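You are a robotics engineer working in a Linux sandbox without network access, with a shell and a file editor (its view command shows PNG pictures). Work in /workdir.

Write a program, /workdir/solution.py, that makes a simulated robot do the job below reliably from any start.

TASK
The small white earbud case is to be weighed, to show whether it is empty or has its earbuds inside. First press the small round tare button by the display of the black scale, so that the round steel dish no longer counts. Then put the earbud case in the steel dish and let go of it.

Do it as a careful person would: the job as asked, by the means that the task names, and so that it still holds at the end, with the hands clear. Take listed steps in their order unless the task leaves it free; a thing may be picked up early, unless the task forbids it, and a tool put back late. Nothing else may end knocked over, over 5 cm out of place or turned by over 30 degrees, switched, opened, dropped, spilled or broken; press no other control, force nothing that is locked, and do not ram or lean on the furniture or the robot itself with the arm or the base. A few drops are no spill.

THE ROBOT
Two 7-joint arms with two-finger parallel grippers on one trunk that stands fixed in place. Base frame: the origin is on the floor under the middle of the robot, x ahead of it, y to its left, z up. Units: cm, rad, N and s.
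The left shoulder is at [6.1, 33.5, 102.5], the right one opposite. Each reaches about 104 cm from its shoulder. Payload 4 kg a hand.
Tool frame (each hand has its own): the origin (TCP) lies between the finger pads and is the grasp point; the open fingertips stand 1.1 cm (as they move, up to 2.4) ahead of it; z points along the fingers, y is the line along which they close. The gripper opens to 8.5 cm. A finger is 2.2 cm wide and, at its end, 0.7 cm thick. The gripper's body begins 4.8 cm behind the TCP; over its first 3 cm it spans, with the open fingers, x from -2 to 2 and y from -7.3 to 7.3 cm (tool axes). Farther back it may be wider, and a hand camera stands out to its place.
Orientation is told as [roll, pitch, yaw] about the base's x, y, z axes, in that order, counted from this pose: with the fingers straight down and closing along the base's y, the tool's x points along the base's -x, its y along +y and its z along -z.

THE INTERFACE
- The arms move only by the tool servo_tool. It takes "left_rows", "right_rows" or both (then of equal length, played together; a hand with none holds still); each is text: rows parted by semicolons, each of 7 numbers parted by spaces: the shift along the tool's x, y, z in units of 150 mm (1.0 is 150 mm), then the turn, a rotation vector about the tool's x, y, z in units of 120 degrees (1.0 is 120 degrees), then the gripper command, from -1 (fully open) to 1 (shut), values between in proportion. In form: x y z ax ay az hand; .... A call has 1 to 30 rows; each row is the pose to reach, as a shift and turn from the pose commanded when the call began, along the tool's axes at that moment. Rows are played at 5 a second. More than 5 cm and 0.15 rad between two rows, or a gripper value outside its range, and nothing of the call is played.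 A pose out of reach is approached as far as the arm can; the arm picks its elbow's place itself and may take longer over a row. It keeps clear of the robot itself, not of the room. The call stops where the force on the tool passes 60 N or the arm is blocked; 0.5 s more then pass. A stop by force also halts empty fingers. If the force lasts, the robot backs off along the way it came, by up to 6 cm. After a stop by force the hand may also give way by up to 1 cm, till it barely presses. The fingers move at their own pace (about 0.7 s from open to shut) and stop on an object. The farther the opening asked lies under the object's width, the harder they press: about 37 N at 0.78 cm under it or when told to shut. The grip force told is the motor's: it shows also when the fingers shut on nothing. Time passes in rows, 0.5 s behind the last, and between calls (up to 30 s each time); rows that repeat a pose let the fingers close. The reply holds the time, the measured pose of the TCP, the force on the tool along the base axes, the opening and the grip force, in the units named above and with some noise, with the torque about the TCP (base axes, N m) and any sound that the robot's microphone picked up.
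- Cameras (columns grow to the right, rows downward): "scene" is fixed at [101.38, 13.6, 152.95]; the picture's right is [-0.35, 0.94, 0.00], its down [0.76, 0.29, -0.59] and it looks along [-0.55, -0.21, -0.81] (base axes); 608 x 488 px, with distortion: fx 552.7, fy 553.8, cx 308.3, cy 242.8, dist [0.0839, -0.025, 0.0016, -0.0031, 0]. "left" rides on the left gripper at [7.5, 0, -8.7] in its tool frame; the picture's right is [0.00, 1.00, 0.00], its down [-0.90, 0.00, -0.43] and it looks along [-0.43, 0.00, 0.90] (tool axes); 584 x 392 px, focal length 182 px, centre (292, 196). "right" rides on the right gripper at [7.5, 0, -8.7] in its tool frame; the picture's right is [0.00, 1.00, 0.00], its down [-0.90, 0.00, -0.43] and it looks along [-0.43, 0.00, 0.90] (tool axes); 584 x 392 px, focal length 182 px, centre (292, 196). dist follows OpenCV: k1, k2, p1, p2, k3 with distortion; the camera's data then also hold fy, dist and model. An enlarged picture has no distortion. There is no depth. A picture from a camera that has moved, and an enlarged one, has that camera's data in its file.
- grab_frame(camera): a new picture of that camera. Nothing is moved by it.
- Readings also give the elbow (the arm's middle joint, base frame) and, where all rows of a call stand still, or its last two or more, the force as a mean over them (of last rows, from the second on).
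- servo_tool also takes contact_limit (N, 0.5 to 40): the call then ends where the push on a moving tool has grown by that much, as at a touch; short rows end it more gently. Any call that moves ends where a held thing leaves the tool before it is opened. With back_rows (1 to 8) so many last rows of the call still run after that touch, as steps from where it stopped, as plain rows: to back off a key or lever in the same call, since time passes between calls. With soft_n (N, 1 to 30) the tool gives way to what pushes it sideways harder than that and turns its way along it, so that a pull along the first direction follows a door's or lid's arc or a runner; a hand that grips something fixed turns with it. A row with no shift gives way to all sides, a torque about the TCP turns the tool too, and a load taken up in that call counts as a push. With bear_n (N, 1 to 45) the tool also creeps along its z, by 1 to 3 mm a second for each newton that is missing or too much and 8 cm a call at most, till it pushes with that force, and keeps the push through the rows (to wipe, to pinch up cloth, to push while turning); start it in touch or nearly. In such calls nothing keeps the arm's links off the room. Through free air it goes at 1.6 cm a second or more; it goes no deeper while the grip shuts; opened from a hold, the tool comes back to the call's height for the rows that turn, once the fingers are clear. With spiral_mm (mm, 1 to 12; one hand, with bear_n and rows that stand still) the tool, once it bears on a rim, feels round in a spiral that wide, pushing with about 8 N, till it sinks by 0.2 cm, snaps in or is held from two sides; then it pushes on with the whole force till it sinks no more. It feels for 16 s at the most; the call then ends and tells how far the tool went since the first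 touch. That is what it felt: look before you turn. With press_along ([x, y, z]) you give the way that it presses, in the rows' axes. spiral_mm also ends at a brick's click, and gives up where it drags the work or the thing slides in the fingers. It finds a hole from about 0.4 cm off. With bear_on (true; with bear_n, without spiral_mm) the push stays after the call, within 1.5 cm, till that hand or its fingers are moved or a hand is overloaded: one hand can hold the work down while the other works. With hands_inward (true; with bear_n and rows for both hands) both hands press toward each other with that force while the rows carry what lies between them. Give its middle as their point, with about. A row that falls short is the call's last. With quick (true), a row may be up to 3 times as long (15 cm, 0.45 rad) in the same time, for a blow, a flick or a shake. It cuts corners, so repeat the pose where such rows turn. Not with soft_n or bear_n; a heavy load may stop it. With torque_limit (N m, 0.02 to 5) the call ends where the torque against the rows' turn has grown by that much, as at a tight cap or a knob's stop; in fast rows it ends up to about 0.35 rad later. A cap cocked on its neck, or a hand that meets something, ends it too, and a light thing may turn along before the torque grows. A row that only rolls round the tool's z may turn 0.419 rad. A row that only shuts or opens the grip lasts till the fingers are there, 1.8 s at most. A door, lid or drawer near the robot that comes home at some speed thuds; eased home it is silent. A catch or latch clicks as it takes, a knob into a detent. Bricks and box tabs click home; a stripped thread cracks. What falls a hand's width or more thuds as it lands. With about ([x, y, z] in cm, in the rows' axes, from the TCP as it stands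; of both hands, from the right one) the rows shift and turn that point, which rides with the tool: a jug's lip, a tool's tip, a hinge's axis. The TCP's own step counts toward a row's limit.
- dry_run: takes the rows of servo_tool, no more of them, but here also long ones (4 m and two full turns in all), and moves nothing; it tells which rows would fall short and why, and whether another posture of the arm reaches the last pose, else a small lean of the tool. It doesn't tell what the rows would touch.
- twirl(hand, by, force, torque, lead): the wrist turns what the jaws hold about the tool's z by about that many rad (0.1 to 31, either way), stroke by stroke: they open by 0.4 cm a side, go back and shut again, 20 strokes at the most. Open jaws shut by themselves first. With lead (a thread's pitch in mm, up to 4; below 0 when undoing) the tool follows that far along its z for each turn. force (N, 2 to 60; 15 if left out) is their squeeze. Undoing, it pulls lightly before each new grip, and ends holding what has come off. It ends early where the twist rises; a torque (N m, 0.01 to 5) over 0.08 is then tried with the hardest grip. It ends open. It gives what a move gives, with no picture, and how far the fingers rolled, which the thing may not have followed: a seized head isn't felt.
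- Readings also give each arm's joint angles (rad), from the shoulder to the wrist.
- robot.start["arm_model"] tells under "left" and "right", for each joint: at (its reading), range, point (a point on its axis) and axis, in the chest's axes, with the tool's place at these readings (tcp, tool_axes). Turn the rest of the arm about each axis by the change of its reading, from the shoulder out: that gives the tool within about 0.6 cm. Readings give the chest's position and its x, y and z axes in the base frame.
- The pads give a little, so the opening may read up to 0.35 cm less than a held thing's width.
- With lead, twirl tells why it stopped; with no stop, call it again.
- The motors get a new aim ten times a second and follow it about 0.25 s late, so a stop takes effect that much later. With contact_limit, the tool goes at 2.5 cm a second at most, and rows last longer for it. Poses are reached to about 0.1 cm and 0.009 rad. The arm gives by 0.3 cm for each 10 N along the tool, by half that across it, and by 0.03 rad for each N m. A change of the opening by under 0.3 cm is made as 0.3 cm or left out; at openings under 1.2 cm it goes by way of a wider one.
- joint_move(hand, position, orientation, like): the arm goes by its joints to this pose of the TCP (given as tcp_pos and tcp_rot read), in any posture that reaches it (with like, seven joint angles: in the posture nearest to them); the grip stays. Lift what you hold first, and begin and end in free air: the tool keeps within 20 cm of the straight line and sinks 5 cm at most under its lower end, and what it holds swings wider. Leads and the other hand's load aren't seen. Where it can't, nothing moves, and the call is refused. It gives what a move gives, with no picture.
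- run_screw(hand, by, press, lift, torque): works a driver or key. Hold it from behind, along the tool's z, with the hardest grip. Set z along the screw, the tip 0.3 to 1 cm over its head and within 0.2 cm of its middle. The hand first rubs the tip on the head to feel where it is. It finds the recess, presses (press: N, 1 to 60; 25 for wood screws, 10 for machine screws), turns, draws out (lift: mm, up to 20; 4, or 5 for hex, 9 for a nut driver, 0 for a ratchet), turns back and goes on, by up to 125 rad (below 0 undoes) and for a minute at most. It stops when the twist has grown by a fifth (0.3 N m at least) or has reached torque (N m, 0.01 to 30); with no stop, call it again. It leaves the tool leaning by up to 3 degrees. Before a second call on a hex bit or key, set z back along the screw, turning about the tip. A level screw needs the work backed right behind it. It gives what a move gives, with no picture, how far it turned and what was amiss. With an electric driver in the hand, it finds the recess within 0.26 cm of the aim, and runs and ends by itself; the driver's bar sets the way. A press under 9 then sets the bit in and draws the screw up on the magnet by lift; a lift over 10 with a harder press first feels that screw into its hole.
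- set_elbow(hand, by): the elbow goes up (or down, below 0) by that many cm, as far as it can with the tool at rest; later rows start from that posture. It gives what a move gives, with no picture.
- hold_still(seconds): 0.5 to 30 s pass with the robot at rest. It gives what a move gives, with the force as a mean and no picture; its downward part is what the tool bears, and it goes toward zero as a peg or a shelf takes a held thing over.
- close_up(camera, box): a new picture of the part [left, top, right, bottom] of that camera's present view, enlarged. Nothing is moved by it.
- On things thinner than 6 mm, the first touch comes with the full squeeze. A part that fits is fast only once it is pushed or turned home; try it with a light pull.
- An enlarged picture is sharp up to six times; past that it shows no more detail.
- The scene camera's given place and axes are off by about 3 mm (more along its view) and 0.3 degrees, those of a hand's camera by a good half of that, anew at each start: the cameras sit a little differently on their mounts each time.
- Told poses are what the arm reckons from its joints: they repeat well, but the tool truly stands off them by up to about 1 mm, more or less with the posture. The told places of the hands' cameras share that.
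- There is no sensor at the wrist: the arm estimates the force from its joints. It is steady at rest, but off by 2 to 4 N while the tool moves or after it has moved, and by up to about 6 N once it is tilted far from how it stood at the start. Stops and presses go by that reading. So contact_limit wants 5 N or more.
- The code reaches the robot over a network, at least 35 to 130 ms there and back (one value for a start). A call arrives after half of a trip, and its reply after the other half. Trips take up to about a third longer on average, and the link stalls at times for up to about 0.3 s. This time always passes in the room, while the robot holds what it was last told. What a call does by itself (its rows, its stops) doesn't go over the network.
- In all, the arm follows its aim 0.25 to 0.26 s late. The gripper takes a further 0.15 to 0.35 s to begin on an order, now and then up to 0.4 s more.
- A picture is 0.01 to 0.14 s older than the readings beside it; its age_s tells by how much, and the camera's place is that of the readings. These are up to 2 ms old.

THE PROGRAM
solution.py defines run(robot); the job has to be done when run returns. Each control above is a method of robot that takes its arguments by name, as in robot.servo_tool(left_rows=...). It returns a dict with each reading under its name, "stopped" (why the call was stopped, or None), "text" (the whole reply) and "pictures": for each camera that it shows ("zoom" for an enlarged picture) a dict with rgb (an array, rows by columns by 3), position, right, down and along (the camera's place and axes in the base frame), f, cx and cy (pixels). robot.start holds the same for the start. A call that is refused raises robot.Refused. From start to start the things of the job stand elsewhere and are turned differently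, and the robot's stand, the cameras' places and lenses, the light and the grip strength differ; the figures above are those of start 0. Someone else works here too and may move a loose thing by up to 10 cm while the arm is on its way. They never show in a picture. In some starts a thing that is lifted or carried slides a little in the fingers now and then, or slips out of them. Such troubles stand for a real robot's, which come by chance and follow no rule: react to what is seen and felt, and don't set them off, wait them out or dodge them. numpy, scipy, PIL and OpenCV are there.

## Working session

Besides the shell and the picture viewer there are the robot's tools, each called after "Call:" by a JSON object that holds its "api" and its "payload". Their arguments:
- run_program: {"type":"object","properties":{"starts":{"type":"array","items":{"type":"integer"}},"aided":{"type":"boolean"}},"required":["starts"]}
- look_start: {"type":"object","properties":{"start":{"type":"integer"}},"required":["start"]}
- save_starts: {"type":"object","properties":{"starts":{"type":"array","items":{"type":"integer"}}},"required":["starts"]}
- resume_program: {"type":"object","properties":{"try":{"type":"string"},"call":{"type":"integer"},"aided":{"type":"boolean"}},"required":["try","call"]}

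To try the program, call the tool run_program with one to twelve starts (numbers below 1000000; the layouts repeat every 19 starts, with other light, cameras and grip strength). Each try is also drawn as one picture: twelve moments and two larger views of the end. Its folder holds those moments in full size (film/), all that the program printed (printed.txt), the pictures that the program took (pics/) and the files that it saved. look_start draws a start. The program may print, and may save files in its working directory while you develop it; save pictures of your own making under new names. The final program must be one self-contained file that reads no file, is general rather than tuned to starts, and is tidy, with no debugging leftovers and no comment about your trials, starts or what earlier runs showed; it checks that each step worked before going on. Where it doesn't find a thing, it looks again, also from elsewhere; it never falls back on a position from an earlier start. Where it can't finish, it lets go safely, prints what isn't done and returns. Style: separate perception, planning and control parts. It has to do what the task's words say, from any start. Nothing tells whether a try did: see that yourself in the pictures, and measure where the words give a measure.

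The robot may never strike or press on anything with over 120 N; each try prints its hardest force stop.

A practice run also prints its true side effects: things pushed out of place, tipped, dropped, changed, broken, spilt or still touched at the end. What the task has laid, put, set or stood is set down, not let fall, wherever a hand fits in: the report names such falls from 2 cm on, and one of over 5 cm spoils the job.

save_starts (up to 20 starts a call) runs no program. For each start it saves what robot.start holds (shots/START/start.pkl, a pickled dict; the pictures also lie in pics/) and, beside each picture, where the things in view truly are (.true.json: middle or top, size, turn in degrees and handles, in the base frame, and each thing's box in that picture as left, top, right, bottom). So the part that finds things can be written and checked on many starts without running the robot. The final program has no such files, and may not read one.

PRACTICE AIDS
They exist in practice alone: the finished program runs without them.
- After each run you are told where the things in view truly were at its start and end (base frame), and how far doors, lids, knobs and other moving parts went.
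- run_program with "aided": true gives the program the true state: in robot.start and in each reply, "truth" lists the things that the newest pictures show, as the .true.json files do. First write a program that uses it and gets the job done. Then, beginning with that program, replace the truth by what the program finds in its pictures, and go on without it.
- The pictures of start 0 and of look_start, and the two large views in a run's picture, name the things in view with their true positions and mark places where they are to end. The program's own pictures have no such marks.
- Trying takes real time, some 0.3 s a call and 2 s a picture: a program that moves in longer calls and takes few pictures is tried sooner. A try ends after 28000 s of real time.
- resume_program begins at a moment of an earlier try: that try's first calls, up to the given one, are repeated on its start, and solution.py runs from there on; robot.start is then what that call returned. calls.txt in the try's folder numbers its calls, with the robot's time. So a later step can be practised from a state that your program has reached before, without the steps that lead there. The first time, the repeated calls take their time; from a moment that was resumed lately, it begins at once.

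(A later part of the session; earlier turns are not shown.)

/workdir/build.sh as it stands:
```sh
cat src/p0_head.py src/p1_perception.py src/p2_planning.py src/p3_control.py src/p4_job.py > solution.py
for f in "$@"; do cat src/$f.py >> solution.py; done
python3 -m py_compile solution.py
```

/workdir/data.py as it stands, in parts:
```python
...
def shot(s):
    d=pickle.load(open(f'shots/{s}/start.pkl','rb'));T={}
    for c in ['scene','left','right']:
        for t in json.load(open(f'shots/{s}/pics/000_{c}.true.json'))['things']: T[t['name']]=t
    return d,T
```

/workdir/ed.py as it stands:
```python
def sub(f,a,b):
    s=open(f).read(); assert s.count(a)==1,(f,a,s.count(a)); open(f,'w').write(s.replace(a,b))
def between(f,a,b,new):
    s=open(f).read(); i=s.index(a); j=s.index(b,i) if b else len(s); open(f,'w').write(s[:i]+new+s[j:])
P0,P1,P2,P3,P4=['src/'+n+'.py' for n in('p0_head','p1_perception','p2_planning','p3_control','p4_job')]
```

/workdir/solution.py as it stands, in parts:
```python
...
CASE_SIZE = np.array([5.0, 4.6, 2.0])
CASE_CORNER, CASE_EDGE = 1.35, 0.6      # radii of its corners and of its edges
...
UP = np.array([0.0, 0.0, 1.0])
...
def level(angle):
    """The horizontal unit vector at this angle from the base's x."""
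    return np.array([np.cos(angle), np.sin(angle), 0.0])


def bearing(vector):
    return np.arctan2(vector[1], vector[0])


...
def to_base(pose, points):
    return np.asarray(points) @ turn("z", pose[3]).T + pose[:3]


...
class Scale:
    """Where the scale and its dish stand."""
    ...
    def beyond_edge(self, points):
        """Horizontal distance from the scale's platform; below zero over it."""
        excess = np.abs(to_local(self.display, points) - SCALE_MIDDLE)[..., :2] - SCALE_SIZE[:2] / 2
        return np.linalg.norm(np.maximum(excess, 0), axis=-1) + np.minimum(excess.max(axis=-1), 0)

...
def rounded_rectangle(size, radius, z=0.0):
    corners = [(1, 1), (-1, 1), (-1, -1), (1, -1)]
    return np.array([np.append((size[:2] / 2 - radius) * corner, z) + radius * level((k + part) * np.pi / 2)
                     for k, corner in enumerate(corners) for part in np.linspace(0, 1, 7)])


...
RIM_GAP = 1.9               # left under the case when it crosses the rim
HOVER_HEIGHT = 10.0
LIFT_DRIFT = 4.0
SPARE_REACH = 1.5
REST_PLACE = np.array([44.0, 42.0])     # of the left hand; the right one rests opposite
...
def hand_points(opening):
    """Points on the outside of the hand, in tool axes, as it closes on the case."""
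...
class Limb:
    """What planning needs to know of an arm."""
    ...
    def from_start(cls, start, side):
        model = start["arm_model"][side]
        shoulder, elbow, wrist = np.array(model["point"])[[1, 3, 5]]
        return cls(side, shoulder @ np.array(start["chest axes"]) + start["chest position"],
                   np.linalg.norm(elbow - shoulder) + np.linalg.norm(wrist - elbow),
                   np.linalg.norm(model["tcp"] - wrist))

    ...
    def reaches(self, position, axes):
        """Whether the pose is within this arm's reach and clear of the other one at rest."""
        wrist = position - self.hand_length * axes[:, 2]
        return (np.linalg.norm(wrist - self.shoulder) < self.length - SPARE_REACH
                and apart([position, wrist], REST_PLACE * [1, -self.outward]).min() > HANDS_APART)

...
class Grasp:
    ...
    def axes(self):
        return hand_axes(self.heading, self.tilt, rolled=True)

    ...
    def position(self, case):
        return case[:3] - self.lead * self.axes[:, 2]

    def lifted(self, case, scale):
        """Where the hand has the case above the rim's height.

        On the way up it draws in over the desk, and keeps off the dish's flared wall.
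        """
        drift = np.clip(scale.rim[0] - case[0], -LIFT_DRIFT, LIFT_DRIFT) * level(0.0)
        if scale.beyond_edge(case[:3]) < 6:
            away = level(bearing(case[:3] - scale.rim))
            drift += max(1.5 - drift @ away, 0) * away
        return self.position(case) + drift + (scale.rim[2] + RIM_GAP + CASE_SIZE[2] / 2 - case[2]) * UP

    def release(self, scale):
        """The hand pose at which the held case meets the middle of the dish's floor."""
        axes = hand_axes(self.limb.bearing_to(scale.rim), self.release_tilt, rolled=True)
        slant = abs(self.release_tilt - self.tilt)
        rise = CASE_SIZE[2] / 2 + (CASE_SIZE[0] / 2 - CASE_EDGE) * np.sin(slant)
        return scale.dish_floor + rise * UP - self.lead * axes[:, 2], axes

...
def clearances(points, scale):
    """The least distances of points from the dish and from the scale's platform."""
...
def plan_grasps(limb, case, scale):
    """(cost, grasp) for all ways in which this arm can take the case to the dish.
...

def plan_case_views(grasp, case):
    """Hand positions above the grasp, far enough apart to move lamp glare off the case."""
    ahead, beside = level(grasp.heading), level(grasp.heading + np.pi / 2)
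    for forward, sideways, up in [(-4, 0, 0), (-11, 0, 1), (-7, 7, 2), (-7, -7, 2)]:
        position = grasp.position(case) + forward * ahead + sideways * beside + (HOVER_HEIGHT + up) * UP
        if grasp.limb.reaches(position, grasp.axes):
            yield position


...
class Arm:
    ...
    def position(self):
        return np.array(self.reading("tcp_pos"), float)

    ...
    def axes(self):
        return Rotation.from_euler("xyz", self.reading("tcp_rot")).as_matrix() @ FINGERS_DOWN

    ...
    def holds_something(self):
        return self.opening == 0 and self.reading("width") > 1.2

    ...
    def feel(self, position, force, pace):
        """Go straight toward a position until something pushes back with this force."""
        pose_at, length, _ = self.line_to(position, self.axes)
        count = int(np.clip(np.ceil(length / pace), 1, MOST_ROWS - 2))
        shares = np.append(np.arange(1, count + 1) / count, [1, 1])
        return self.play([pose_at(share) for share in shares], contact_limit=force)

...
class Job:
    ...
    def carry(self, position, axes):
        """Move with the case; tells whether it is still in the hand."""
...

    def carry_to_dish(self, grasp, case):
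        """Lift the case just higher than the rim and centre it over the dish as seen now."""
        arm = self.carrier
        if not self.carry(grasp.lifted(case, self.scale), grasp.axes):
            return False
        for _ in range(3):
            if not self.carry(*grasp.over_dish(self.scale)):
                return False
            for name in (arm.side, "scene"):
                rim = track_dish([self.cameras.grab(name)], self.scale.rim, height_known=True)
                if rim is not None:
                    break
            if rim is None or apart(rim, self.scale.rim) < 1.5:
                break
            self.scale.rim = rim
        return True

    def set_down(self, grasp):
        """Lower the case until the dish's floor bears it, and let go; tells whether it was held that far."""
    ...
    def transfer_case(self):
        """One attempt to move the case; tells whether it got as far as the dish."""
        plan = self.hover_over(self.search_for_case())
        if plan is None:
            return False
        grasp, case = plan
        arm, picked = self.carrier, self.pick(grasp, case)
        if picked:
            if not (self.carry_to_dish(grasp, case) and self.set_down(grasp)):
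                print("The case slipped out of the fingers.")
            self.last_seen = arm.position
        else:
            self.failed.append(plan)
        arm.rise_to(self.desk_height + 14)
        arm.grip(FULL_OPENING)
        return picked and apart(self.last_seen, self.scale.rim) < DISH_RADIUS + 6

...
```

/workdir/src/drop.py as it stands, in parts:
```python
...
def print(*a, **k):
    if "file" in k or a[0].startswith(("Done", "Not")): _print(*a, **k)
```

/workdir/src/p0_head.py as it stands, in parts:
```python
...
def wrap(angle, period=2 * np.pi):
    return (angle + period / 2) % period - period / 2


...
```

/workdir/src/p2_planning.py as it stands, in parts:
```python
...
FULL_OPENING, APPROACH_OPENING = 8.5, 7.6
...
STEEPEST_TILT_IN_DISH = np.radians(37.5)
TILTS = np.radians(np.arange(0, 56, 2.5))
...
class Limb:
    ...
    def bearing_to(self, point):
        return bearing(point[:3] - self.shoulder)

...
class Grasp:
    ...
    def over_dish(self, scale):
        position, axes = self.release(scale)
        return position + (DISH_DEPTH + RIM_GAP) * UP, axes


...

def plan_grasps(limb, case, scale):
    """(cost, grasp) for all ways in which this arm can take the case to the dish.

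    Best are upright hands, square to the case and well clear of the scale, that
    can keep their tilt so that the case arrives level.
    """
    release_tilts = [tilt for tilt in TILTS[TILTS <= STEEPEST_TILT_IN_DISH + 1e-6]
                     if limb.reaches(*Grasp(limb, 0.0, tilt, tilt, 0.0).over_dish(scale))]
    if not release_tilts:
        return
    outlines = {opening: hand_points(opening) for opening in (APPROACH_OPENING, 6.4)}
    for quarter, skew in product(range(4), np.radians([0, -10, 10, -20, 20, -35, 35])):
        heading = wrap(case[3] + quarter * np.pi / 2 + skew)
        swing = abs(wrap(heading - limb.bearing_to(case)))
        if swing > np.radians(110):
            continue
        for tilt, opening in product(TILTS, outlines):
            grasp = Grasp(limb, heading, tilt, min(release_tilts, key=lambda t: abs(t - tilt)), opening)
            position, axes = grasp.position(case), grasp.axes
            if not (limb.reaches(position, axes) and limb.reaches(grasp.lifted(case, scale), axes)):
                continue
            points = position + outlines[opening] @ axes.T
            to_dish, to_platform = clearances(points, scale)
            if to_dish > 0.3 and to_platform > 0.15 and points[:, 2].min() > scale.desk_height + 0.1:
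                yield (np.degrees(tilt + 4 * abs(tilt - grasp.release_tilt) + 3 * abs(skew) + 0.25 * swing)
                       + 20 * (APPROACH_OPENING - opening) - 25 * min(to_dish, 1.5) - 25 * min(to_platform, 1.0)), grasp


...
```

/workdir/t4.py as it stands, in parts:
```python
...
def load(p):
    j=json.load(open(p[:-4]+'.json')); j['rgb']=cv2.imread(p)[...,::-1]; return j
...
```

View /workdir/view/top.png

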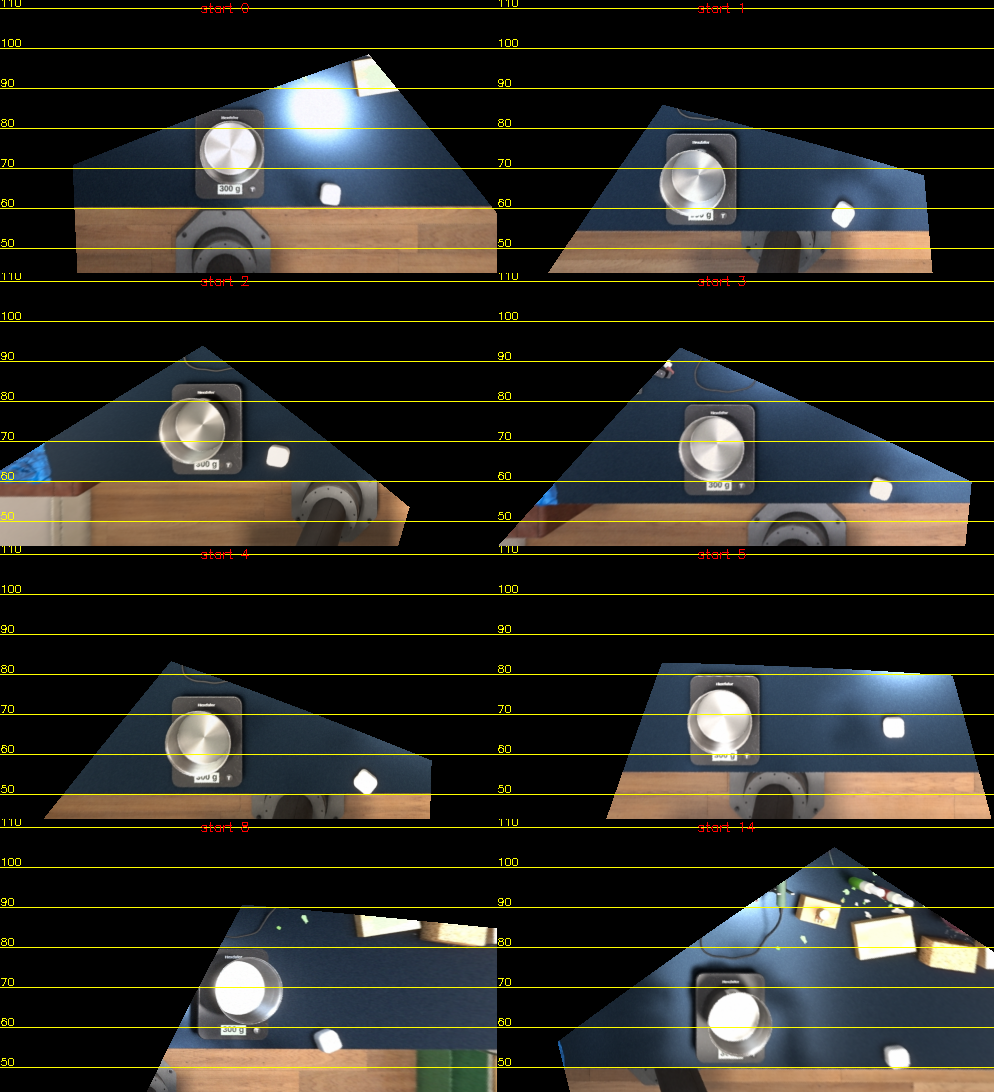

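```bash
cd /workdir && cat data.py | head -30; cat t3.py; python3 - <<'EOF'
import json,glob
for s in range(19):
    t=json.load(open(glob.glob(f'shots/{s}/pics/*scene*.true.json')[0]))
    t=t if isinstance(t,list) else t.get('things',t)
    print(s,[(x.get('name'),x.get('middle') or x.get('top')) for x in t] if isinstance(t,list) else t)
EOF
```

```text
import pickle,glob,json,numpy as np
def logs(pattern='runs/*'):
    for d in sorted(glob.glob(pattern)):
        try: L=pickle.load(open(d+'/log.pkl','rb'))
        except Exception: continue
        for i,e in enumerate(L):
            if isinstance(e,dict): e['run']=d.split('/')[-1]; e['i']=i; yield e
def shot(s):
    d=pickle.load(open(f'shots/{s}/start.pkl','rb'));T={}
    for c in ['scene','left','right']:
        for t in json.load(open(f'shots/{s}/pics/000_{c}.true.json'))['things']: T[t['name']]=t
    return d,T
exec(open('solution.py').read())
from data import *;import time
for s in range(19):
    d,T=shot(s);b=np.array(T['kitchen scale tare button']['centre']);dd=T['parts dish']['centre']
    sc=Scale(np.array([b[0],b[1]+5.5,75.8,0]),np.array([dd[0],dd[1],80.]));c=T['earbud case'];case=np.array([*c['centre'],np.radians(c['yaw'])])
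    t=time.time();L=[Limb.from_start(d,k) for k in('left','right')]
    o=[x for l in L for x in plan_grasps(l,case,sc)];cost,g=min(o,key=lambda x:x[0])
    print(s,g.limb.side,np.degrees([g.heading,g.tilt,g.release_tilt]).round(),g.opening,round(cost),len(list(plan_scale_views(L[0],sc.rim))),len(list(plan_case_views(g,case))),plan_press(L[0],b+[0,0,.2])[0].round(1),'%.1fs'%(time.time()-t))
0 [('kitchen scale tare button', None), ('earbud case', None), ('parts dish', None)]
1 [('kitchen scale tare button', None), ('earbud case', None), ('parts dish', None), ('kitchen scale', None), ('mint spare pickup', None)]
2 [('kitchen scale tare button', None), ('earbud case', None), ('parts dish', None), ('kitchen scale', None)]
3 [('kitchen scale tare button', None), ('earbud case', None), ('parts dish', None), ('kitchen scale', None)]
4 [('kitchen scale tare button', None), ('earbud case', None), ('parts dish', None), ('kitchen scale', None), ('soldering iron lead', None), ('mint spare pickup', None), ('black spare pickup', None)]
5 [('kitchen scale tare button', None), ('earbud case', None), ('parts dish', None), ('kitchen scale', None)]
6 [('kitchen scale tare button', None), ('earbud case', None), ('parts dish', None), ('kitchen scale', None)]
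7 [('kitchen scale tare button', None), ('earbud case', None), ('parts dish', None), ('kitchen scale', None)]
8 [('kitchen scale tare button', None), ('earbud case', None), ('parts dish', None), ('kitchen scale', None)]
9 [('kitchen scale tare button', None), ('earbud case', None), ('parts dish', None)]
10 [('kitchen scale tare button', None), ('earbud case', None), ('parts dish', None), ('kitchen scale', None)]
11 [('kitchen scale tare button', None), ('earbud case', None), ('parts dish', None), ('kitchen scale', None), ('sanding block', None)]
12 [('kitchen scale tare button', None), ('earbud case', None), ('parts dish', None), ('kitchen scale', None)]
13 [('kitchen scale tare button', None), ('earbud case', None), ('parts dish', None), ('kitchen scale', None)]
14 [('kitchen scale tare button', None), ('earbud case', None), ('parts dish', None), ('kitchen scale', None)]
15 [('kitchen scale tare button', None), ('earbud case', None), ('parts dish', None), ('kitchen scale', None)]
16 [('kitchen scale tare button', None), ('earbud case', None), ('parts dish', None), ('kitchen scale', None)]
17 [('kitchen scale tare button', None), ('earbud case', None), ('parts dish', None), ('kitchen scale', None)]
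18 [('kitchen scale tare button', None), ('earbud case', None), ('parts dish', None)]
```

```bash
cd /workdir && python3 - <<'EOF'
from data import *
for s in range(19):
    d,T=shot(s); dd=np.array(T['parts dish']['centre']); c=np.array(T['earbud case']['centre'])
    print(s,'dish',dd[:2],'case',c[:2],'rel',(c-dd)[:2].round(1))
others={}
for s in range(20):
    try:d,T=shot(s)
    except: continue
    dd=np.array(T['parts dish']['centre'])
    for n,t in T.items(): others.setdefault(n,((np.array(t['centre'])-dd).round(1),t.get('size')))
for k,v in others.items(): print(k,v)
EOF
```

```text
0 dish [75.8  5. ] case [ 63.8 -20.1] rel [-12.  -25.1]
1 dish [70.8 10. ] case [ 60.1 -24.6] rel [-10.7 -34.6]
2 dish [75.8 10. ] case [67.  -7.1] rel [ -8.8 -17.1]
3 dish [70.8  5. ] case [ 59.1 -34.4] rel [-11.7 -39.4]
4 dish [65.8 10. ] case [ 53.7 -28.6] rel [-12.1 -38.6]
5 dish [70.8  5. ] case [ 67.  -36.6] rel [ -3.8 -41.6]
6 dish [65.8 10. ] case [ 57.2 -25.2] rel [ -8.6 -35.2]
7 dish [75.8  5. ] case [ 91.6 -13.1] rel [ 15.8 -18.1]
8 dish [70.8  5. ] case [ 57.6 -18.6] rel [-13.2 -23.6]
9 dish [75.8  5. ] case [ 76.1 -23.2] rel [  0.3 -28.2]
10 dish [70.8 15. ] case [ 67.5 -26.1] rel [ -3.3 -41.1]
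11 dish [70.8  5. ] case [ 76.5 -34.2] rel [  5.7 -39.2]
12 dish [75.8 15. ] case [ 80.4 -26.7] rel [  4.6 -41.7]
13 dish [75.8  5. ] case [ 82.  -36.1] rel [  6.2 -41.1]
14 dish [65.8  5. ] case [ 54.1 -36.4] rel [-11.7 -41.4]
15 dish [75.8  5. ] case [84.2 -9.6] rel [  8.4 -14.6]
16 dish [75.8 10. ] case [ 69.3 -24.6] rel [ -6.5 -34.6]
17 dish [65.8  5. ] case [ 80.3 -12. ] rel [ 14.5 -17. ]
18 dish [75.8 15. ] case [ 67.3 -10.7] rel [ -8.5 -25.7]
kitchen scale tare button (array([-10.4,  -5.5,  -2. ]), None)
earbud case (array([-12. , -25.1,  -2.9]), [5.0, 4.6, 2.0])
parts dish (array([0., 0., 0.]), [15.0, 14.6, 4.2])
kitchen scale (array([-1.8,  0. , -3. ]), [17.0, 22.0, 1.8])
mint spare pickup (array([12.4, 24. , -3. ]), [8.4, 2.4, 1.9])
soldering iron lead (array([18.5, -1.6, -3.1]), None)
black spare pickup (array([17.4, 16.6, -3. ]), [8.4, 2.4, 1.9])
sanding block (array([ 13.9, -53.5,  -2.4]), [11.0, 6.2, 3.0])
```

```bash
cd /workdir && cat ed.py && cp -r src src_v2 && python3 - <<'EOF'
from ed import *
sub(P2,"LIFT_DRIFT = 4.0\n","SKIM_GAP = 2.2              # left under the case while it is brought in from the desk's edge\nLIFT_STANDOFF = 18.0        # from the dish's middle\n")
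between(P2,"    def lifted(self, case, scale):","    def release(self, scale):",'''    def lifted(self, case, scale):
        """Where the hand has the case above the rim's height, having kept off the dish's flared wall."""
        away = 1.5 * (scale.beyond_edge(case[:3]) < 6) * level(bearing(case[:3] - scale.rim))
        return self.position(case) + away + (scale.rim[2] + RIM_GAP + CASE_SIZE[2] / 2 - case[2]) * UP

''')
sub(P2,"def plan_case_views(grasp, case):",'''def plan_skim(grasp, case, scale):
    """The level shift with which the carry begins, just above the desk; None if there is no room for one.

    A case that slips from high up can bounce off the desk. So, as far as reach and the
    scale allow, it stays low until it is as far in from the desk's edge as the dish is.
    """
    aside = case[1] - scale.rim[1]
    whole = np.array([scale.rim[0] - case[0], np.copysign(max(LIFT_STANDOFF - abs(aside), 0), aside), 0.0])
    load = SKIM_GAP * UP + np.vstack([grasp.position(case) + hand_points(CASE_SIZE[0]) @ grasp.axes.T,
                                      to_base(case, rounded_rectangle(CASE_SIZE, CASE_CORNER, -CASE_SIZE[2] / 2))])
    best = None
    for shift in np.outer(np.linspace(0.1, 1, 10), whole):
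        if (min(clearances(load + shift, scale)) < 0.3
                or not grasp.limb.reaches(grasp.lifted(case, scale) + shift, grasp.axes)):
            break
        best = shift
    return best if np.linalg.norm(whole) > 2 else None


def plan_case_views(grasp, case):''')
sub(P4,'''    def carry_to_dish(self, grasp, case):
        """Lift the case just higher than the rim and centre it over the dish as seen now."""
        arm = self.carrier
        if not self.carry(grasp.lifted(case, self.scale), grasp.axes):
            return False
        for _ in range(3):
''','''    def lift(self, grasp, case):
        """Bring the case in from the desk's edge and just higher than the rim; tells whether it came along."""
        arm = self.carrier
        top, shift = grasp.lifted(case, self.scale), plan_skim(grasp, case, self.scale)
        if shift is not None:
            if not self.carry(arm.position + SKIM_GAP * UP, grasp.axes):
                return False
            arm.feel(arm.position + shift, force=10, pace=0.5)
            top[:2] = arm.position[:2]
        return arm.holds_something() and self.carry(top, grasp.axes)

    def carry_to_dish(self, grasp):
        """Centre the case over the dish as seen now; tells whether it came along."""
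        arm = self.carrier
        for _ in range(3):
''')
sub(P4,"if not (self.carry_to_dish(grasp, case) and self.set_down(grasp)):","if not (self.lift(grasp, case) and self.carry_to_dish(grasp) and self.set_down(grasp)):")
EOF
cat src/dev.py; sh build.sh; cat > t12.py <<'EOF'
exec(open('solution.py').read())
from data import *
rng=np.random.default_rng(0)
short=[]
for s in range(19):
    d,T=shot(s);b=np.array(T['kitchen scale tare button']['centre']);dd=T['parts dish']['centre']
    sc=Scale(np.array([b[0],b[1]+5.5,75.8,0]),np.array([dd[0],dd[1],80.]));c=T['earbud case'];case0=np.array([*c['centre'],np.radians(c['yaw'])])
    L=[Limb.from_start(d,k) for k in('left','right')]
    out=[]
    for k in range(7):
        case=case0.copy()
        if k:
            case[:2]+=rng.uniform(-8,8,2); case[3]=rng.uniform(0,3); case[0]=max(case[0],dd[0]-13.5)
            if sc.beyond_edge(case[:3])<2.8: continue
        o=[x for l in L for x in plan_grasps(l,case,sc)]
        if not o: out.append('none'); continue
        cost,g=min(o,key=lambda x:x[0])
        sh=plan_skim(g,case,sc)
        out.append('%.0f>%s'%(case[0]-dd[0],'-' if sh is None else '%.0f'%(case[0]+sh[0]-dd[0])))
    print(s,dd[:2],out)
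EOF
python3 t12.py
```

```text
def sub(f,a,b):
    s=open(f).read(); assert s.count(a)==1,(f,a,s.count(a)); open(f,'w').write(s.replace(a,b))
def between(f,a,b,new):
    s=open(f).read(); i=s.index(a); j=s.index(b,i) if b else len(s); open(f,'w').write(s[:i]+new+s[j:])
P0,P1,P2,P3,P4=['src/'+n+'.py' for n in('p0_head','p1_perception','p2_planning','p3_control','p4_job')]


_run = run
def run(robot):
    import functools, time
    out = open("trace.txt", "w"); depth = [0]
    np.set_printoptions(precision=2, suppress=True, linewidth=200)
    def short(v):
        if isinstance(v, Grasp): return "Grasp(%s h%.0f t%.0f r%.0f o%.1f)" % (v.limb.side, *np.degrees([v.heading, v.tilt, v.release_tilt]), v.opening)
        if isinstance(v, Sighting): return "S(%s %.2f)" % (v.pose, v.support)
        if isinstance(v, (list, tuple)): return "[" + ", ".join(short(x) for x in v[:3]) + "]"
        if isinstance(v, Arm): return v.side
        if isinstance(v, (Job, View, Scale, dict)) or type(v).__name__ == "dict_values": return ""
        if isinstance(v, np.ndarray) and v.ndim > 1: return ""
        return str(v)
    def trace(f):
        @functools.wraps(f)
        def g(*a, **k):
            depth[0] += 1
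            try: r = f(*a, **k)
            finally: depth[0] -= 1
            print("  " * depth[0] + f.__name__, " ".join(filter(None, map(short, a))), "->", short(r), file=out, flush=True); return r
        return g
    for n in "find_dish track_dish refit_dish find_display find_button read_display find_cases rank_cases dish_is_filled".split(): globals()[n] = trace(globals()[n])
    for n in "press locate_case case_is_weighed choose_grasp hover_over look_down_on still_there pick carry_to_dish set_down".split(): setattr(Job, n, trace(getattr(Job, n)))
    Arm.can_pass = trace(Arm.can_pass)
    play = Arm.play
    def p(self, poses, **k):
        r = play(self, poses, **k)
        extra = [l[:110] for l in r["text"].split("\n") if not l.startswith(("left_", "right_", "chest", "clock")) and "allow a turn" not in l]
        print("  " * depth[0] + "play t%.1f" % r["clock"], self.side, len(poses), k or "", self.position, "w", self.reading("width"), "F", self.reading("force"), "q4567", self.reading("joint angles")[3:], extra or "", file=out, flush=True); return r
    Arm.play = p
    _run(robot)
0 [75.8, 5.0] ['-12>0', '-10>0', '-14>-12', '-10>0', '-5>0', '-6>0', '-14>-12']
1 [70.8, 10.0] ['-11>0', '-14>0', '-14>0', '-9>0', '-3>0', '-8>0', '-7>-6']
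2 [75.8, 10.0] ['-9>-8', '-11>-7', '-7>-', '-3>0', '-14>0']
3 [70.8, 5.0] ['-12>0', '-14>0', '-7>0', '-13>0', '-10>0', '-14>0', '-14>0']
4 [65.8, 10.0] ['-12>0', '-13>0', '-13>0', '-5>0', '-12>0', '-13>0', '-5>0']
5 [70.8, 5.0] ['-4>0', '3>0', '2>0', '-9>0', '1>-', '1>-', '-3>0']
6 [65.8, 10.0] ['-9>0', '-14>0', '-14>0', '-4>0', '-14>0', '-11>0', '-8>0']
7 [75.8, 5.0] ['16>0', '22>0', '12>0', '21>0', '14>0', '23>0', '17>0']
8 [70.8, 5.0] ['-13>-', '-14>-11', '-8>-', '-14>0', '-11>0', '-6>0', '-14>0']
9 [75.8, 5.0] ['0>-', '0>-', '-3>0', '6>0', '8>0', '6>0', '8>0']
10 [70.8, 15.0] ['-3>0', '2>0', '-1>-', '-5>0', '-2>0', '-3>0', '-2>0']
11 [70.8, 5.0] ['6>0', '13>0', '1>-', '7>0', '-1>-', '1>-', '9>0']
12 [75.8, 15.0] ['5>0', '11>0', '9>0', '-2>0', '7>0', '7>0', '4>0']
13 [75.8, 5.0] ['6>0', '-0>-', '11>0', '1>-', '6>0', '9>0', '12>0']
14 [65.8, 5.0] ['-12>0', '-4>0', '-13>0', '-8>0', '-14>0', '-14>0', '-14>0']
15 [75.8, 5.0] ['8>0', 'none', '14>0', '16>0', '15>0', '12>0']
16 [75.8, 10.0] ['-6>0', '-5>0', '-13>0', '-8>0', '0>-', '-0>-', '-3>-']
17 [65.8, 5.0] ['14>0', '15>0', '12>0', '19>0', '9>0', '14>0']
18 [75.8, 15.0] ['-8>-', '-5>-', '-6>-', '-1>-', '-14>-', '-4>-', '-8>-7']
```

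```bash
cd /workdir && cat > t13.py <<'EOF'
exec(open('solution.py').read())
from data import *
for s in (0,2,8,18):
    d,T=shot(s);b=np.array(T['kitchen scale tare button']['centre']);dd=T['parts dish']['centre']
    sc=Scale(np.array([b[0],b[1]+5.5,75.8,0]),np.array([dd[0],dd[1],80.]));c=T['earbud case'];case=np.array([*c['centre'],np.radians(c['yaw'])])
    L=[Limb.from_start(d,k) for k in('left','right')]
    o=sorted([x for l in L for x in plan_grasps(l,case,sc)],key=lambda x:x[0])
    for cost,g in o[:6]:
        print(s,g.limb.side,np.degrees([g.heading,g.tilt,g.release_tilt]).round(),round(cost),plan_skim(g,case,sc))
EOF
python3 t13.py
```

```text
0 right [-8. 18. 18.] -40 [12. -0.  0.]
0 right [-8. 20. 20.] -37 [12. -0.  0.]
0 left [-8. 18. 18.] -36 None
0 right [-8. 22. 22.] -35 [12. -0.  0.]
0 left [-8. 20. 20.] -34 [ 1.2 -0.   0. ]
0 right [-8. 15. 18.] -32 [12. -0.  0.]
2 left [-11.   7.   7.] -49 [ 0.88 -0.09  0.  ]
2 left [-11.  10.  10.] -47 [ 2.64 -0.27  0.  ]
2 left [-11.  12.  12.] -44 [ 4.4  -0.45  0.  ]
2 left [-11.   5.   7.] -42 None
2 left [-11.  15.  15.] -42 [ 5.28 -0.54  0.  ]
2 left [-11.  18.  18.] -39 [ 7.04 -0.72  0.  ]
8 left [-66.   5.   5.] -52 None
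8 right [24. 10. 10.] -51 [13.2 -0.   0. ]
8 left [-66.   7.   7.] -50 [ 1.32 -0.    0.  ]
8 right [24. 12. 12.] -48 [13.2 -0.   0. ]
8 left [-66.  10.  10.] -47 [ 2.64 -0.    0.  ]
8 right [24. 15. 15.] -46 [13.2 -0.   0. ]
18 left [-76.  12.  12.] -40 None
18 left [-76.  15.  15.] -37 [ 1.7 -0.   0. ]
18 left [14. 15. 15.] -35 None
18 left [-76.  18.  18.] -35 [ 2.55 -0.    0.  ]
18 right [14. 28. 28.] -33 [ 8.5 -0.   0. ]
18 left [14. 18. 18.] -33 [ 1.7 -0.   0. ]
```

```bash
cd /workdir && python3 - <<'EOF'
from ed import *
between(P2,"def plan_grasps(limb, case, scale):","def plan_case_views(grasp, case):",'''def shift_from_edge(case, scale):
    """The level shift that brings the case beside the scale, as far in from the desk's edge as the dish."""
    aside = case[1] - scale.rim[1]
    return np.array([scale.rim[0] - case[0], np.copysign(max(LIFT_STANDOFF - abs(aside), 0), aside), 0.0])


def plan_grasps(limb, case, scale):
    """(cost, grasp) for all ways in which this arm can take the case to the dish.

    Best are upright hands, square to the case and well clear of the scale, that can
    bring the case in from the desk's edge and keep their tilt so that it arrives level.
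    """
    release_tilts = [tilt for tilt in TILTS[TILTS <= STEEPEST_TILT_IN_DISH + 1e-6]
                     if limb.reaches(*Grasp(limb, 0.0, tilt, tilt, 0.0).over_dish(scale))]
    if not release_tilts:
        return
    outlines = {opening: hand_points(opening) for opening in (APPROACH_OPENING, 6.4)}
    for quarter, skew in product(range(4), np.radians([0, -10, 10, -20, 20, -35, 35])):
        heading = wrap(case[3] + quarter * np.pi / 2 + skew)
        swing = abs(wrap(heading - limb.bearing_to(case)))
        if swing > np.radians(110):
            continue
        for tilt, opening in product(TILTS, outlines):
            grasp = Grasp(limb, heading, tilt, min(release_tilts, key=lambda t: abs(t - tilt)), opening)
            position, lifted, axes = grasp.position(case), grasp.lifted(case, scale), grasp.axes
            if not (limb.reaches(position, axes) and limb.reaches(lifted, axes)):
                continue
            points = position + outlines[opening] @ axes.T
            to_dish, to_platform = clearances(points, scale)
            if to_dish > 0.3 and to_platform > 0.15 and points[:, 2].min() > scale.desk_height + 0.1:
                awkward = np.degrees(tilt + 4 * abs(tilt - grasp.release_tilt) + 3 * abs(skew) + 0.25 * swing)
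                cramped = 20 * (APPROACH_OPENING - opening) - 25 * min(to_dish, 1.5) - 25 * min(to_platform, 1.0)
                stretched = 30 * (not limb.reaches(lifted + shift_from_edge(case, scale), axes))
                yield awkward + cramped + stretched, grasp


def plan_skim(grasp, case, scale):
    """The level shift with which the carry begins, or None if it needs none or has no room for one.

    A case that slips from high up can bounce off the desk, so it stays low
    while it is brought in from the edge, as far as reach and the scale allow.
    """
    whole = shift_from_edge(case, scale)
    load = SKIM_GAP * UP + np.vstack([grasp.position(case) + hand_points(CASE_SIZE[0]) @ grasp.axes.T,
                                      to_base(case, rounded_rectangle(CASE_SIZE, CASE_CORNER, -CASE_SIZE[2] / 2))])
    best = None
    for shift in np.outer(np.linspace(0.1, 1, 10), whole):
        if (min(clearances(load + shift, scale)) < 0.3
                or not grasp.limb.reaches(grasp.lifted(case, scale) + shift, grasp.axes)):
            break
        best = shift
    return best if np.linalg.norm(whole) > 2 else None


''')
s=open('src/dev.py').read().replace("pick carry_to_dish","pick lift carry_to_dish"); open('src/dev.py','w').write(s)
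EOF
sh build.sh; python3 t12.py; python3 t3.py; sh build.sh dev
```

```text
0 [75.8, 5.0] ['-12>0', '-10>0', '-14>0', '-10>0', '-5>0', '-6>0', '-14>0']
1 [70.8, 10.0] ['-11>0', '-14>0', '-14>0', '-9>0', '-3>0', '-8>0', '-7>0']
2 [75.8, 10.0] ['-9>0', '-11>0', '-7>0', '-3>0', '-14>0']
3 [70.8, 5.0] ['-12>0', '-14>0', '-7>0', '-13>0', '-10>0', '-14>0', '-14>0']
4 [65.8, 10.0] ['-12>0', '-13>0', '-13>0', '-5>0', '-12>0', '-13>0', '-5>0']
5 [70.8, 5.0] ['-4>0', '3>0', '2>0', '-9>0', '1>-', '1>-', '-3>0']
6 [65.8, 10.0] ['-9>0', '-14>0', '-14>0', '-4>0', '-14>0', '-11>0', '-8>0']
7 [75.8, 5.0] ['16>0', '22>0', '12>0', '21>0', '14>0', '23>0', '17>0']
8 [70.8, 5.0] ['-13>0', '-14>0', '-8>0', '-14>0', '-11>0', '-6>0', '-14>0']
9 [75.8, 5.0] ['0>-', '0>-', '-3>0', '6>0', '8>0', '6>0', '8>0']
10 [70.8, 15.0] ['-3>0', '2>0', '-1>-', '-5>0', '-2>0', '-3>0', '-2>0']
11 [70.8, 5.0] ['6>0', '13>0', '1>-', '7>0', '-1>-', '1>-', '9>0']
12 [75.8, 15.0] ['5>0', '11>0', '9>0', '-2>0', '7>0', '7>0', '4>0']
13 [75.8, 5.0] ['6>0', '-0>-', '11>0', '1>-', '6>0', '9>0', '12>0']
14 [65.8, 5.0] ['-12>0', '-4>0', '-13>0', '-8>0', '-14>0', '-14>0', '-14>0']
15 [75.8, 5.0] ['8>0', 'none', '14>0', '16>0', '15>0', '12>0']
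16 [75.8, 10.0] ['-6>0', '-5>0', '-13>0', '-8>0', '0>-', '-0>-', '-3>0']
17 [65.8, 5.0] ['14>0', '15>0', '12>0', '19>0', '9>0', '14>0']
18 [75.8, 15.0] ['-8>0', '-5>0', '-6>0', '-1>-', '-14>0', '-4>0', '-8>0']
0 right [-8. 18. 18.] 7.6 -40 6 4 [65.4 -0.5 78.4] 0.3s
1 right [-34.  15.  15.] 7.6 -37 7 4 [60.4  4.5 78.4] 0.2s
2 left [-11.  20.  20.] 7.6 -37 6 4 [65.4  4.5 78.4] 0.3s
3 right [-20.  10.  10.] 7.6 -48 7 4 [60.4 -0.5 78.4] 0.2s
4 right [-39.   7.   7.] 7.6 -44 8 4 [55.4  4.5 78.4] 0.3s
5 right [ 2. 10. 10.] 7.6 -51 7 4 [60.4 -0.5 78.4] 0.3s
6 right [11.  7.  7.] 7.6 -55 8 4 [55.4  4.5 78.4] 0.3s
7 right [ 4. 32. 32.] 7.6 -28 6 4 [65.4 -0.5 78.4] 0.2s
8 right [24. 10. 10.] 7.6 -51 7 4 [60.4 -0.5 78.4] 0.4s
9 right [47. 18. 18.] 7.6 -35 6 4 [65.4 -0.5 78.4] 0.3s
10 right [-5. 20. 20.] 7.6 -40 7 4 [60.4  9.5 78.4] 0.4s
11 right [-29.  10.  10.] 7.6 -45 7 4 [60.4 -0.5 78.4] 0.3s
12 right [49. 28. 28.] 7.6 -24 7 4 [65.4  9.5 78.4] 0.3s
13 right [-9. 18. 18.] 7.6 -43 6 4 [65.4 -0.5 78.4] 0.3s
14 right [7. 2. 2.] 7.6 -57 7 4 [55.4 -0.5 78.4] 0.3s
15 right [ 9. 20. 20.] 7.6 -31 6 4 [65.4 -0.5 78.4] 0.2s
16 right [10. 22. 22.] 7.6 -39 6 4 [65.4  4.5 78.4] 0.2s
17 right [34. 12. 12.] 7.6 -46 7 4 [55.4 -0.5 78.4] 0.2s
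18 right [14. 28. 28.] 7.6 -33 7 4 [65.4  9.5 78.4] 0.3s
```

```bash
cd /workdir && cat > t14.py <<'EOF'
exec(open('solution.py').read().split('_run = run')[0])
from data import *
import sys
from multiprocessing import Pool
def cell(a):
    s,x,y=a
    d,T=shot(s);b=np.array(T['kitchen scale tare button']['centre']);dd=T['parts dish']['centre']
    sc=Scale(np.array([b[0],b[1]+5.5,75.8,0]),np.array([dd[0],dd[1],80.]))
    L=[Limb.from_start(d,k) for k in('left','right')]
    p=np.array([dd[0]+x,dd[1]+y,75.])
    if sc.beyond_edge(p)<2.3: return '#'
    n=0
    for yaw in np.radians([0,22,45,67]):
        n+=not any(True for l in L for _ in plan_grasps(l,np.append(p,yaw),sc))
    return str(n) if n else '.'
xs=np.arange(26,-15,-2);ys=np.arange(4,-25,-1.5)
with Pool(8) as P:
  for s in (15,18,17):
    R=P.map(cell,[(s,x,y) for x in xs for y in ys])
    print(s,'ys',ys[0],'..',ys[-1])
    for i,x in enumerate(xs): print('%4d '%x+' '.join(R[i*len(ys):(i+1)*len(ys)]))
EOF
nproc; time python3 t14.py
```

```text
2
15 ys 4.0 .. -24.5
  26 4 4 4 4 4 4 4 4 4 4 4 4 4 4 . . . . . .
  24 . . . . 3 4 4 4 4 . . . . . . . . . . .
  22 . . . . . . . . . . . . . . . . . . . .
  20 . . . . . . . . . . . . . . . . . . . .
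  18 . . . . . . . . . . . . . . . . . . . .
  16 . 4 4 4 4 4 . . . . . . . . . . . . . .
  14 4 4 4 4 4 4 4 4 1 . . . . . . . . . . .
  12 4 4 4 4 4 4 4 4 4 4 . . . . . . . . . .
  10 # # # # # # # # # # . . . . . . . . . .
   8 # # # # # # # # # # . . . . . . . . . .
   6 # # # # # # # # # # . . . . . . . . . .
   4 # # # # # # # # # # . . . . . . . . . .
   2 # # # # # # # # # # . . . . . . . . . .
   0 # # # # # # # # # # . . . . . . . . . .
  -2 # # # # # # # # # # . . . . . . . . . .
  -4 # # # # # # # # # # . . . . . . . . . .
  -6 # # # # # # # # # # . . . . . . . . . .
  -8 # # # # # # # # # # . . . . . . . . . .
 -10 # # # # # # # # # # . . . . . . . . . .
 -12 # # # # # # # # # # . . . . . . . . . .
 -14 # # # # # # # # # # . . . . . . . . . .
18 ys 4.0 .. -24.5
  26 . . . . . . . 4 4 4 4 4 4 4 4 4 4 4 4 4
  24 . . . . . . . . . . . 4 4 4 4 3 . . . .
  22 . . . . . . . . . . . . . . . . . . . .
  20 . . . . . . . . . . . . . . . . . . . .
  18 . . . . . . . . . . . . . . . . . . . .
  16 . . . 2 4 4 3 . . . . . . . . . . . . .
  14 . . . . . 4 4 4 1 . . . . . . . . . . .
  12 . 4 4 4 4 4 1 . . 3 . . . . . . . . . .
  10 # # # # # # # # # # . . . . . . . . . .
   8 # # # # # # # # # # . . . . . . . . . .
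   6 # # # # # # # # # # . . . . . . . . . .
   4 # # # # # # # # # # . . . . . . . . . .
   2 # # # # # # # # # # . . . . . . . . . .
   0 # # # # # # # # # # . . . . . . . . . .
  -2 # # # # # # # # # # . . . . . . . . . .
  -4 # # # # # # # # # # . . . . . . . . . .
  -6 # # # # # # # # # # . . . . . . . . . .
  -8 # # # # # # # # # # . . . . . . . . . .
 -10 # # # # # # # # # # . . . . . . . . . .
 -12 # # # # # # # # # # . . . . . . . . . .
 -14 # # # # # # # # # # . . . . . . . . . .
17 ys 4.0 .. -24.5
  26 . . . . . . . . . . . . . . . . . . . .
  24 . . . . . . . . . . . . . . . . . . . .
  22 . . . . . . . . . . . . . . . . . . . .
  20 . . . . . . . . . . . . . . . . . . . .
  18 . . . . . . . . . . . . . . . . . . . .
  16 . . . . . . . . . . . . . . . . . . . .
  14 . . . . . . . . . . . . . . . . . . . .
  12 . . . . . . . . . . . . . . . . . . . .
  10 # # # # # # # # # # . . . . . . . . . .
   8 # # # # # # # # # # . . . . . . . . . .
   6 # # # # # # # # # # . . . . . . . . . .
   4 # # # # # # # # # # . . . . . . . . . .
   2 # # # # # # # # # # . . . . . . . . . .
   0 # # # # # # # # # # . . . . . . . . . .
  -2 # # # # # # # # # # . . . . . . . . . .
  -4 # # # # # # # # # # . . . . . . . . . .
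  -6 # # # # # # # # # # . . . . . . . . . .
  -8 # # # # # # # # # # . . . . . . . . . .
 -10 # # # # # # # # # # . . . . . . . . . .
 -12 # # # # # # # # # # . . . . . . . . . .
 -14 # # # # # # # # # # . . . . . . . . . .
real	1m48.183s
user	3m27.048s
sys	0m1.167s
```

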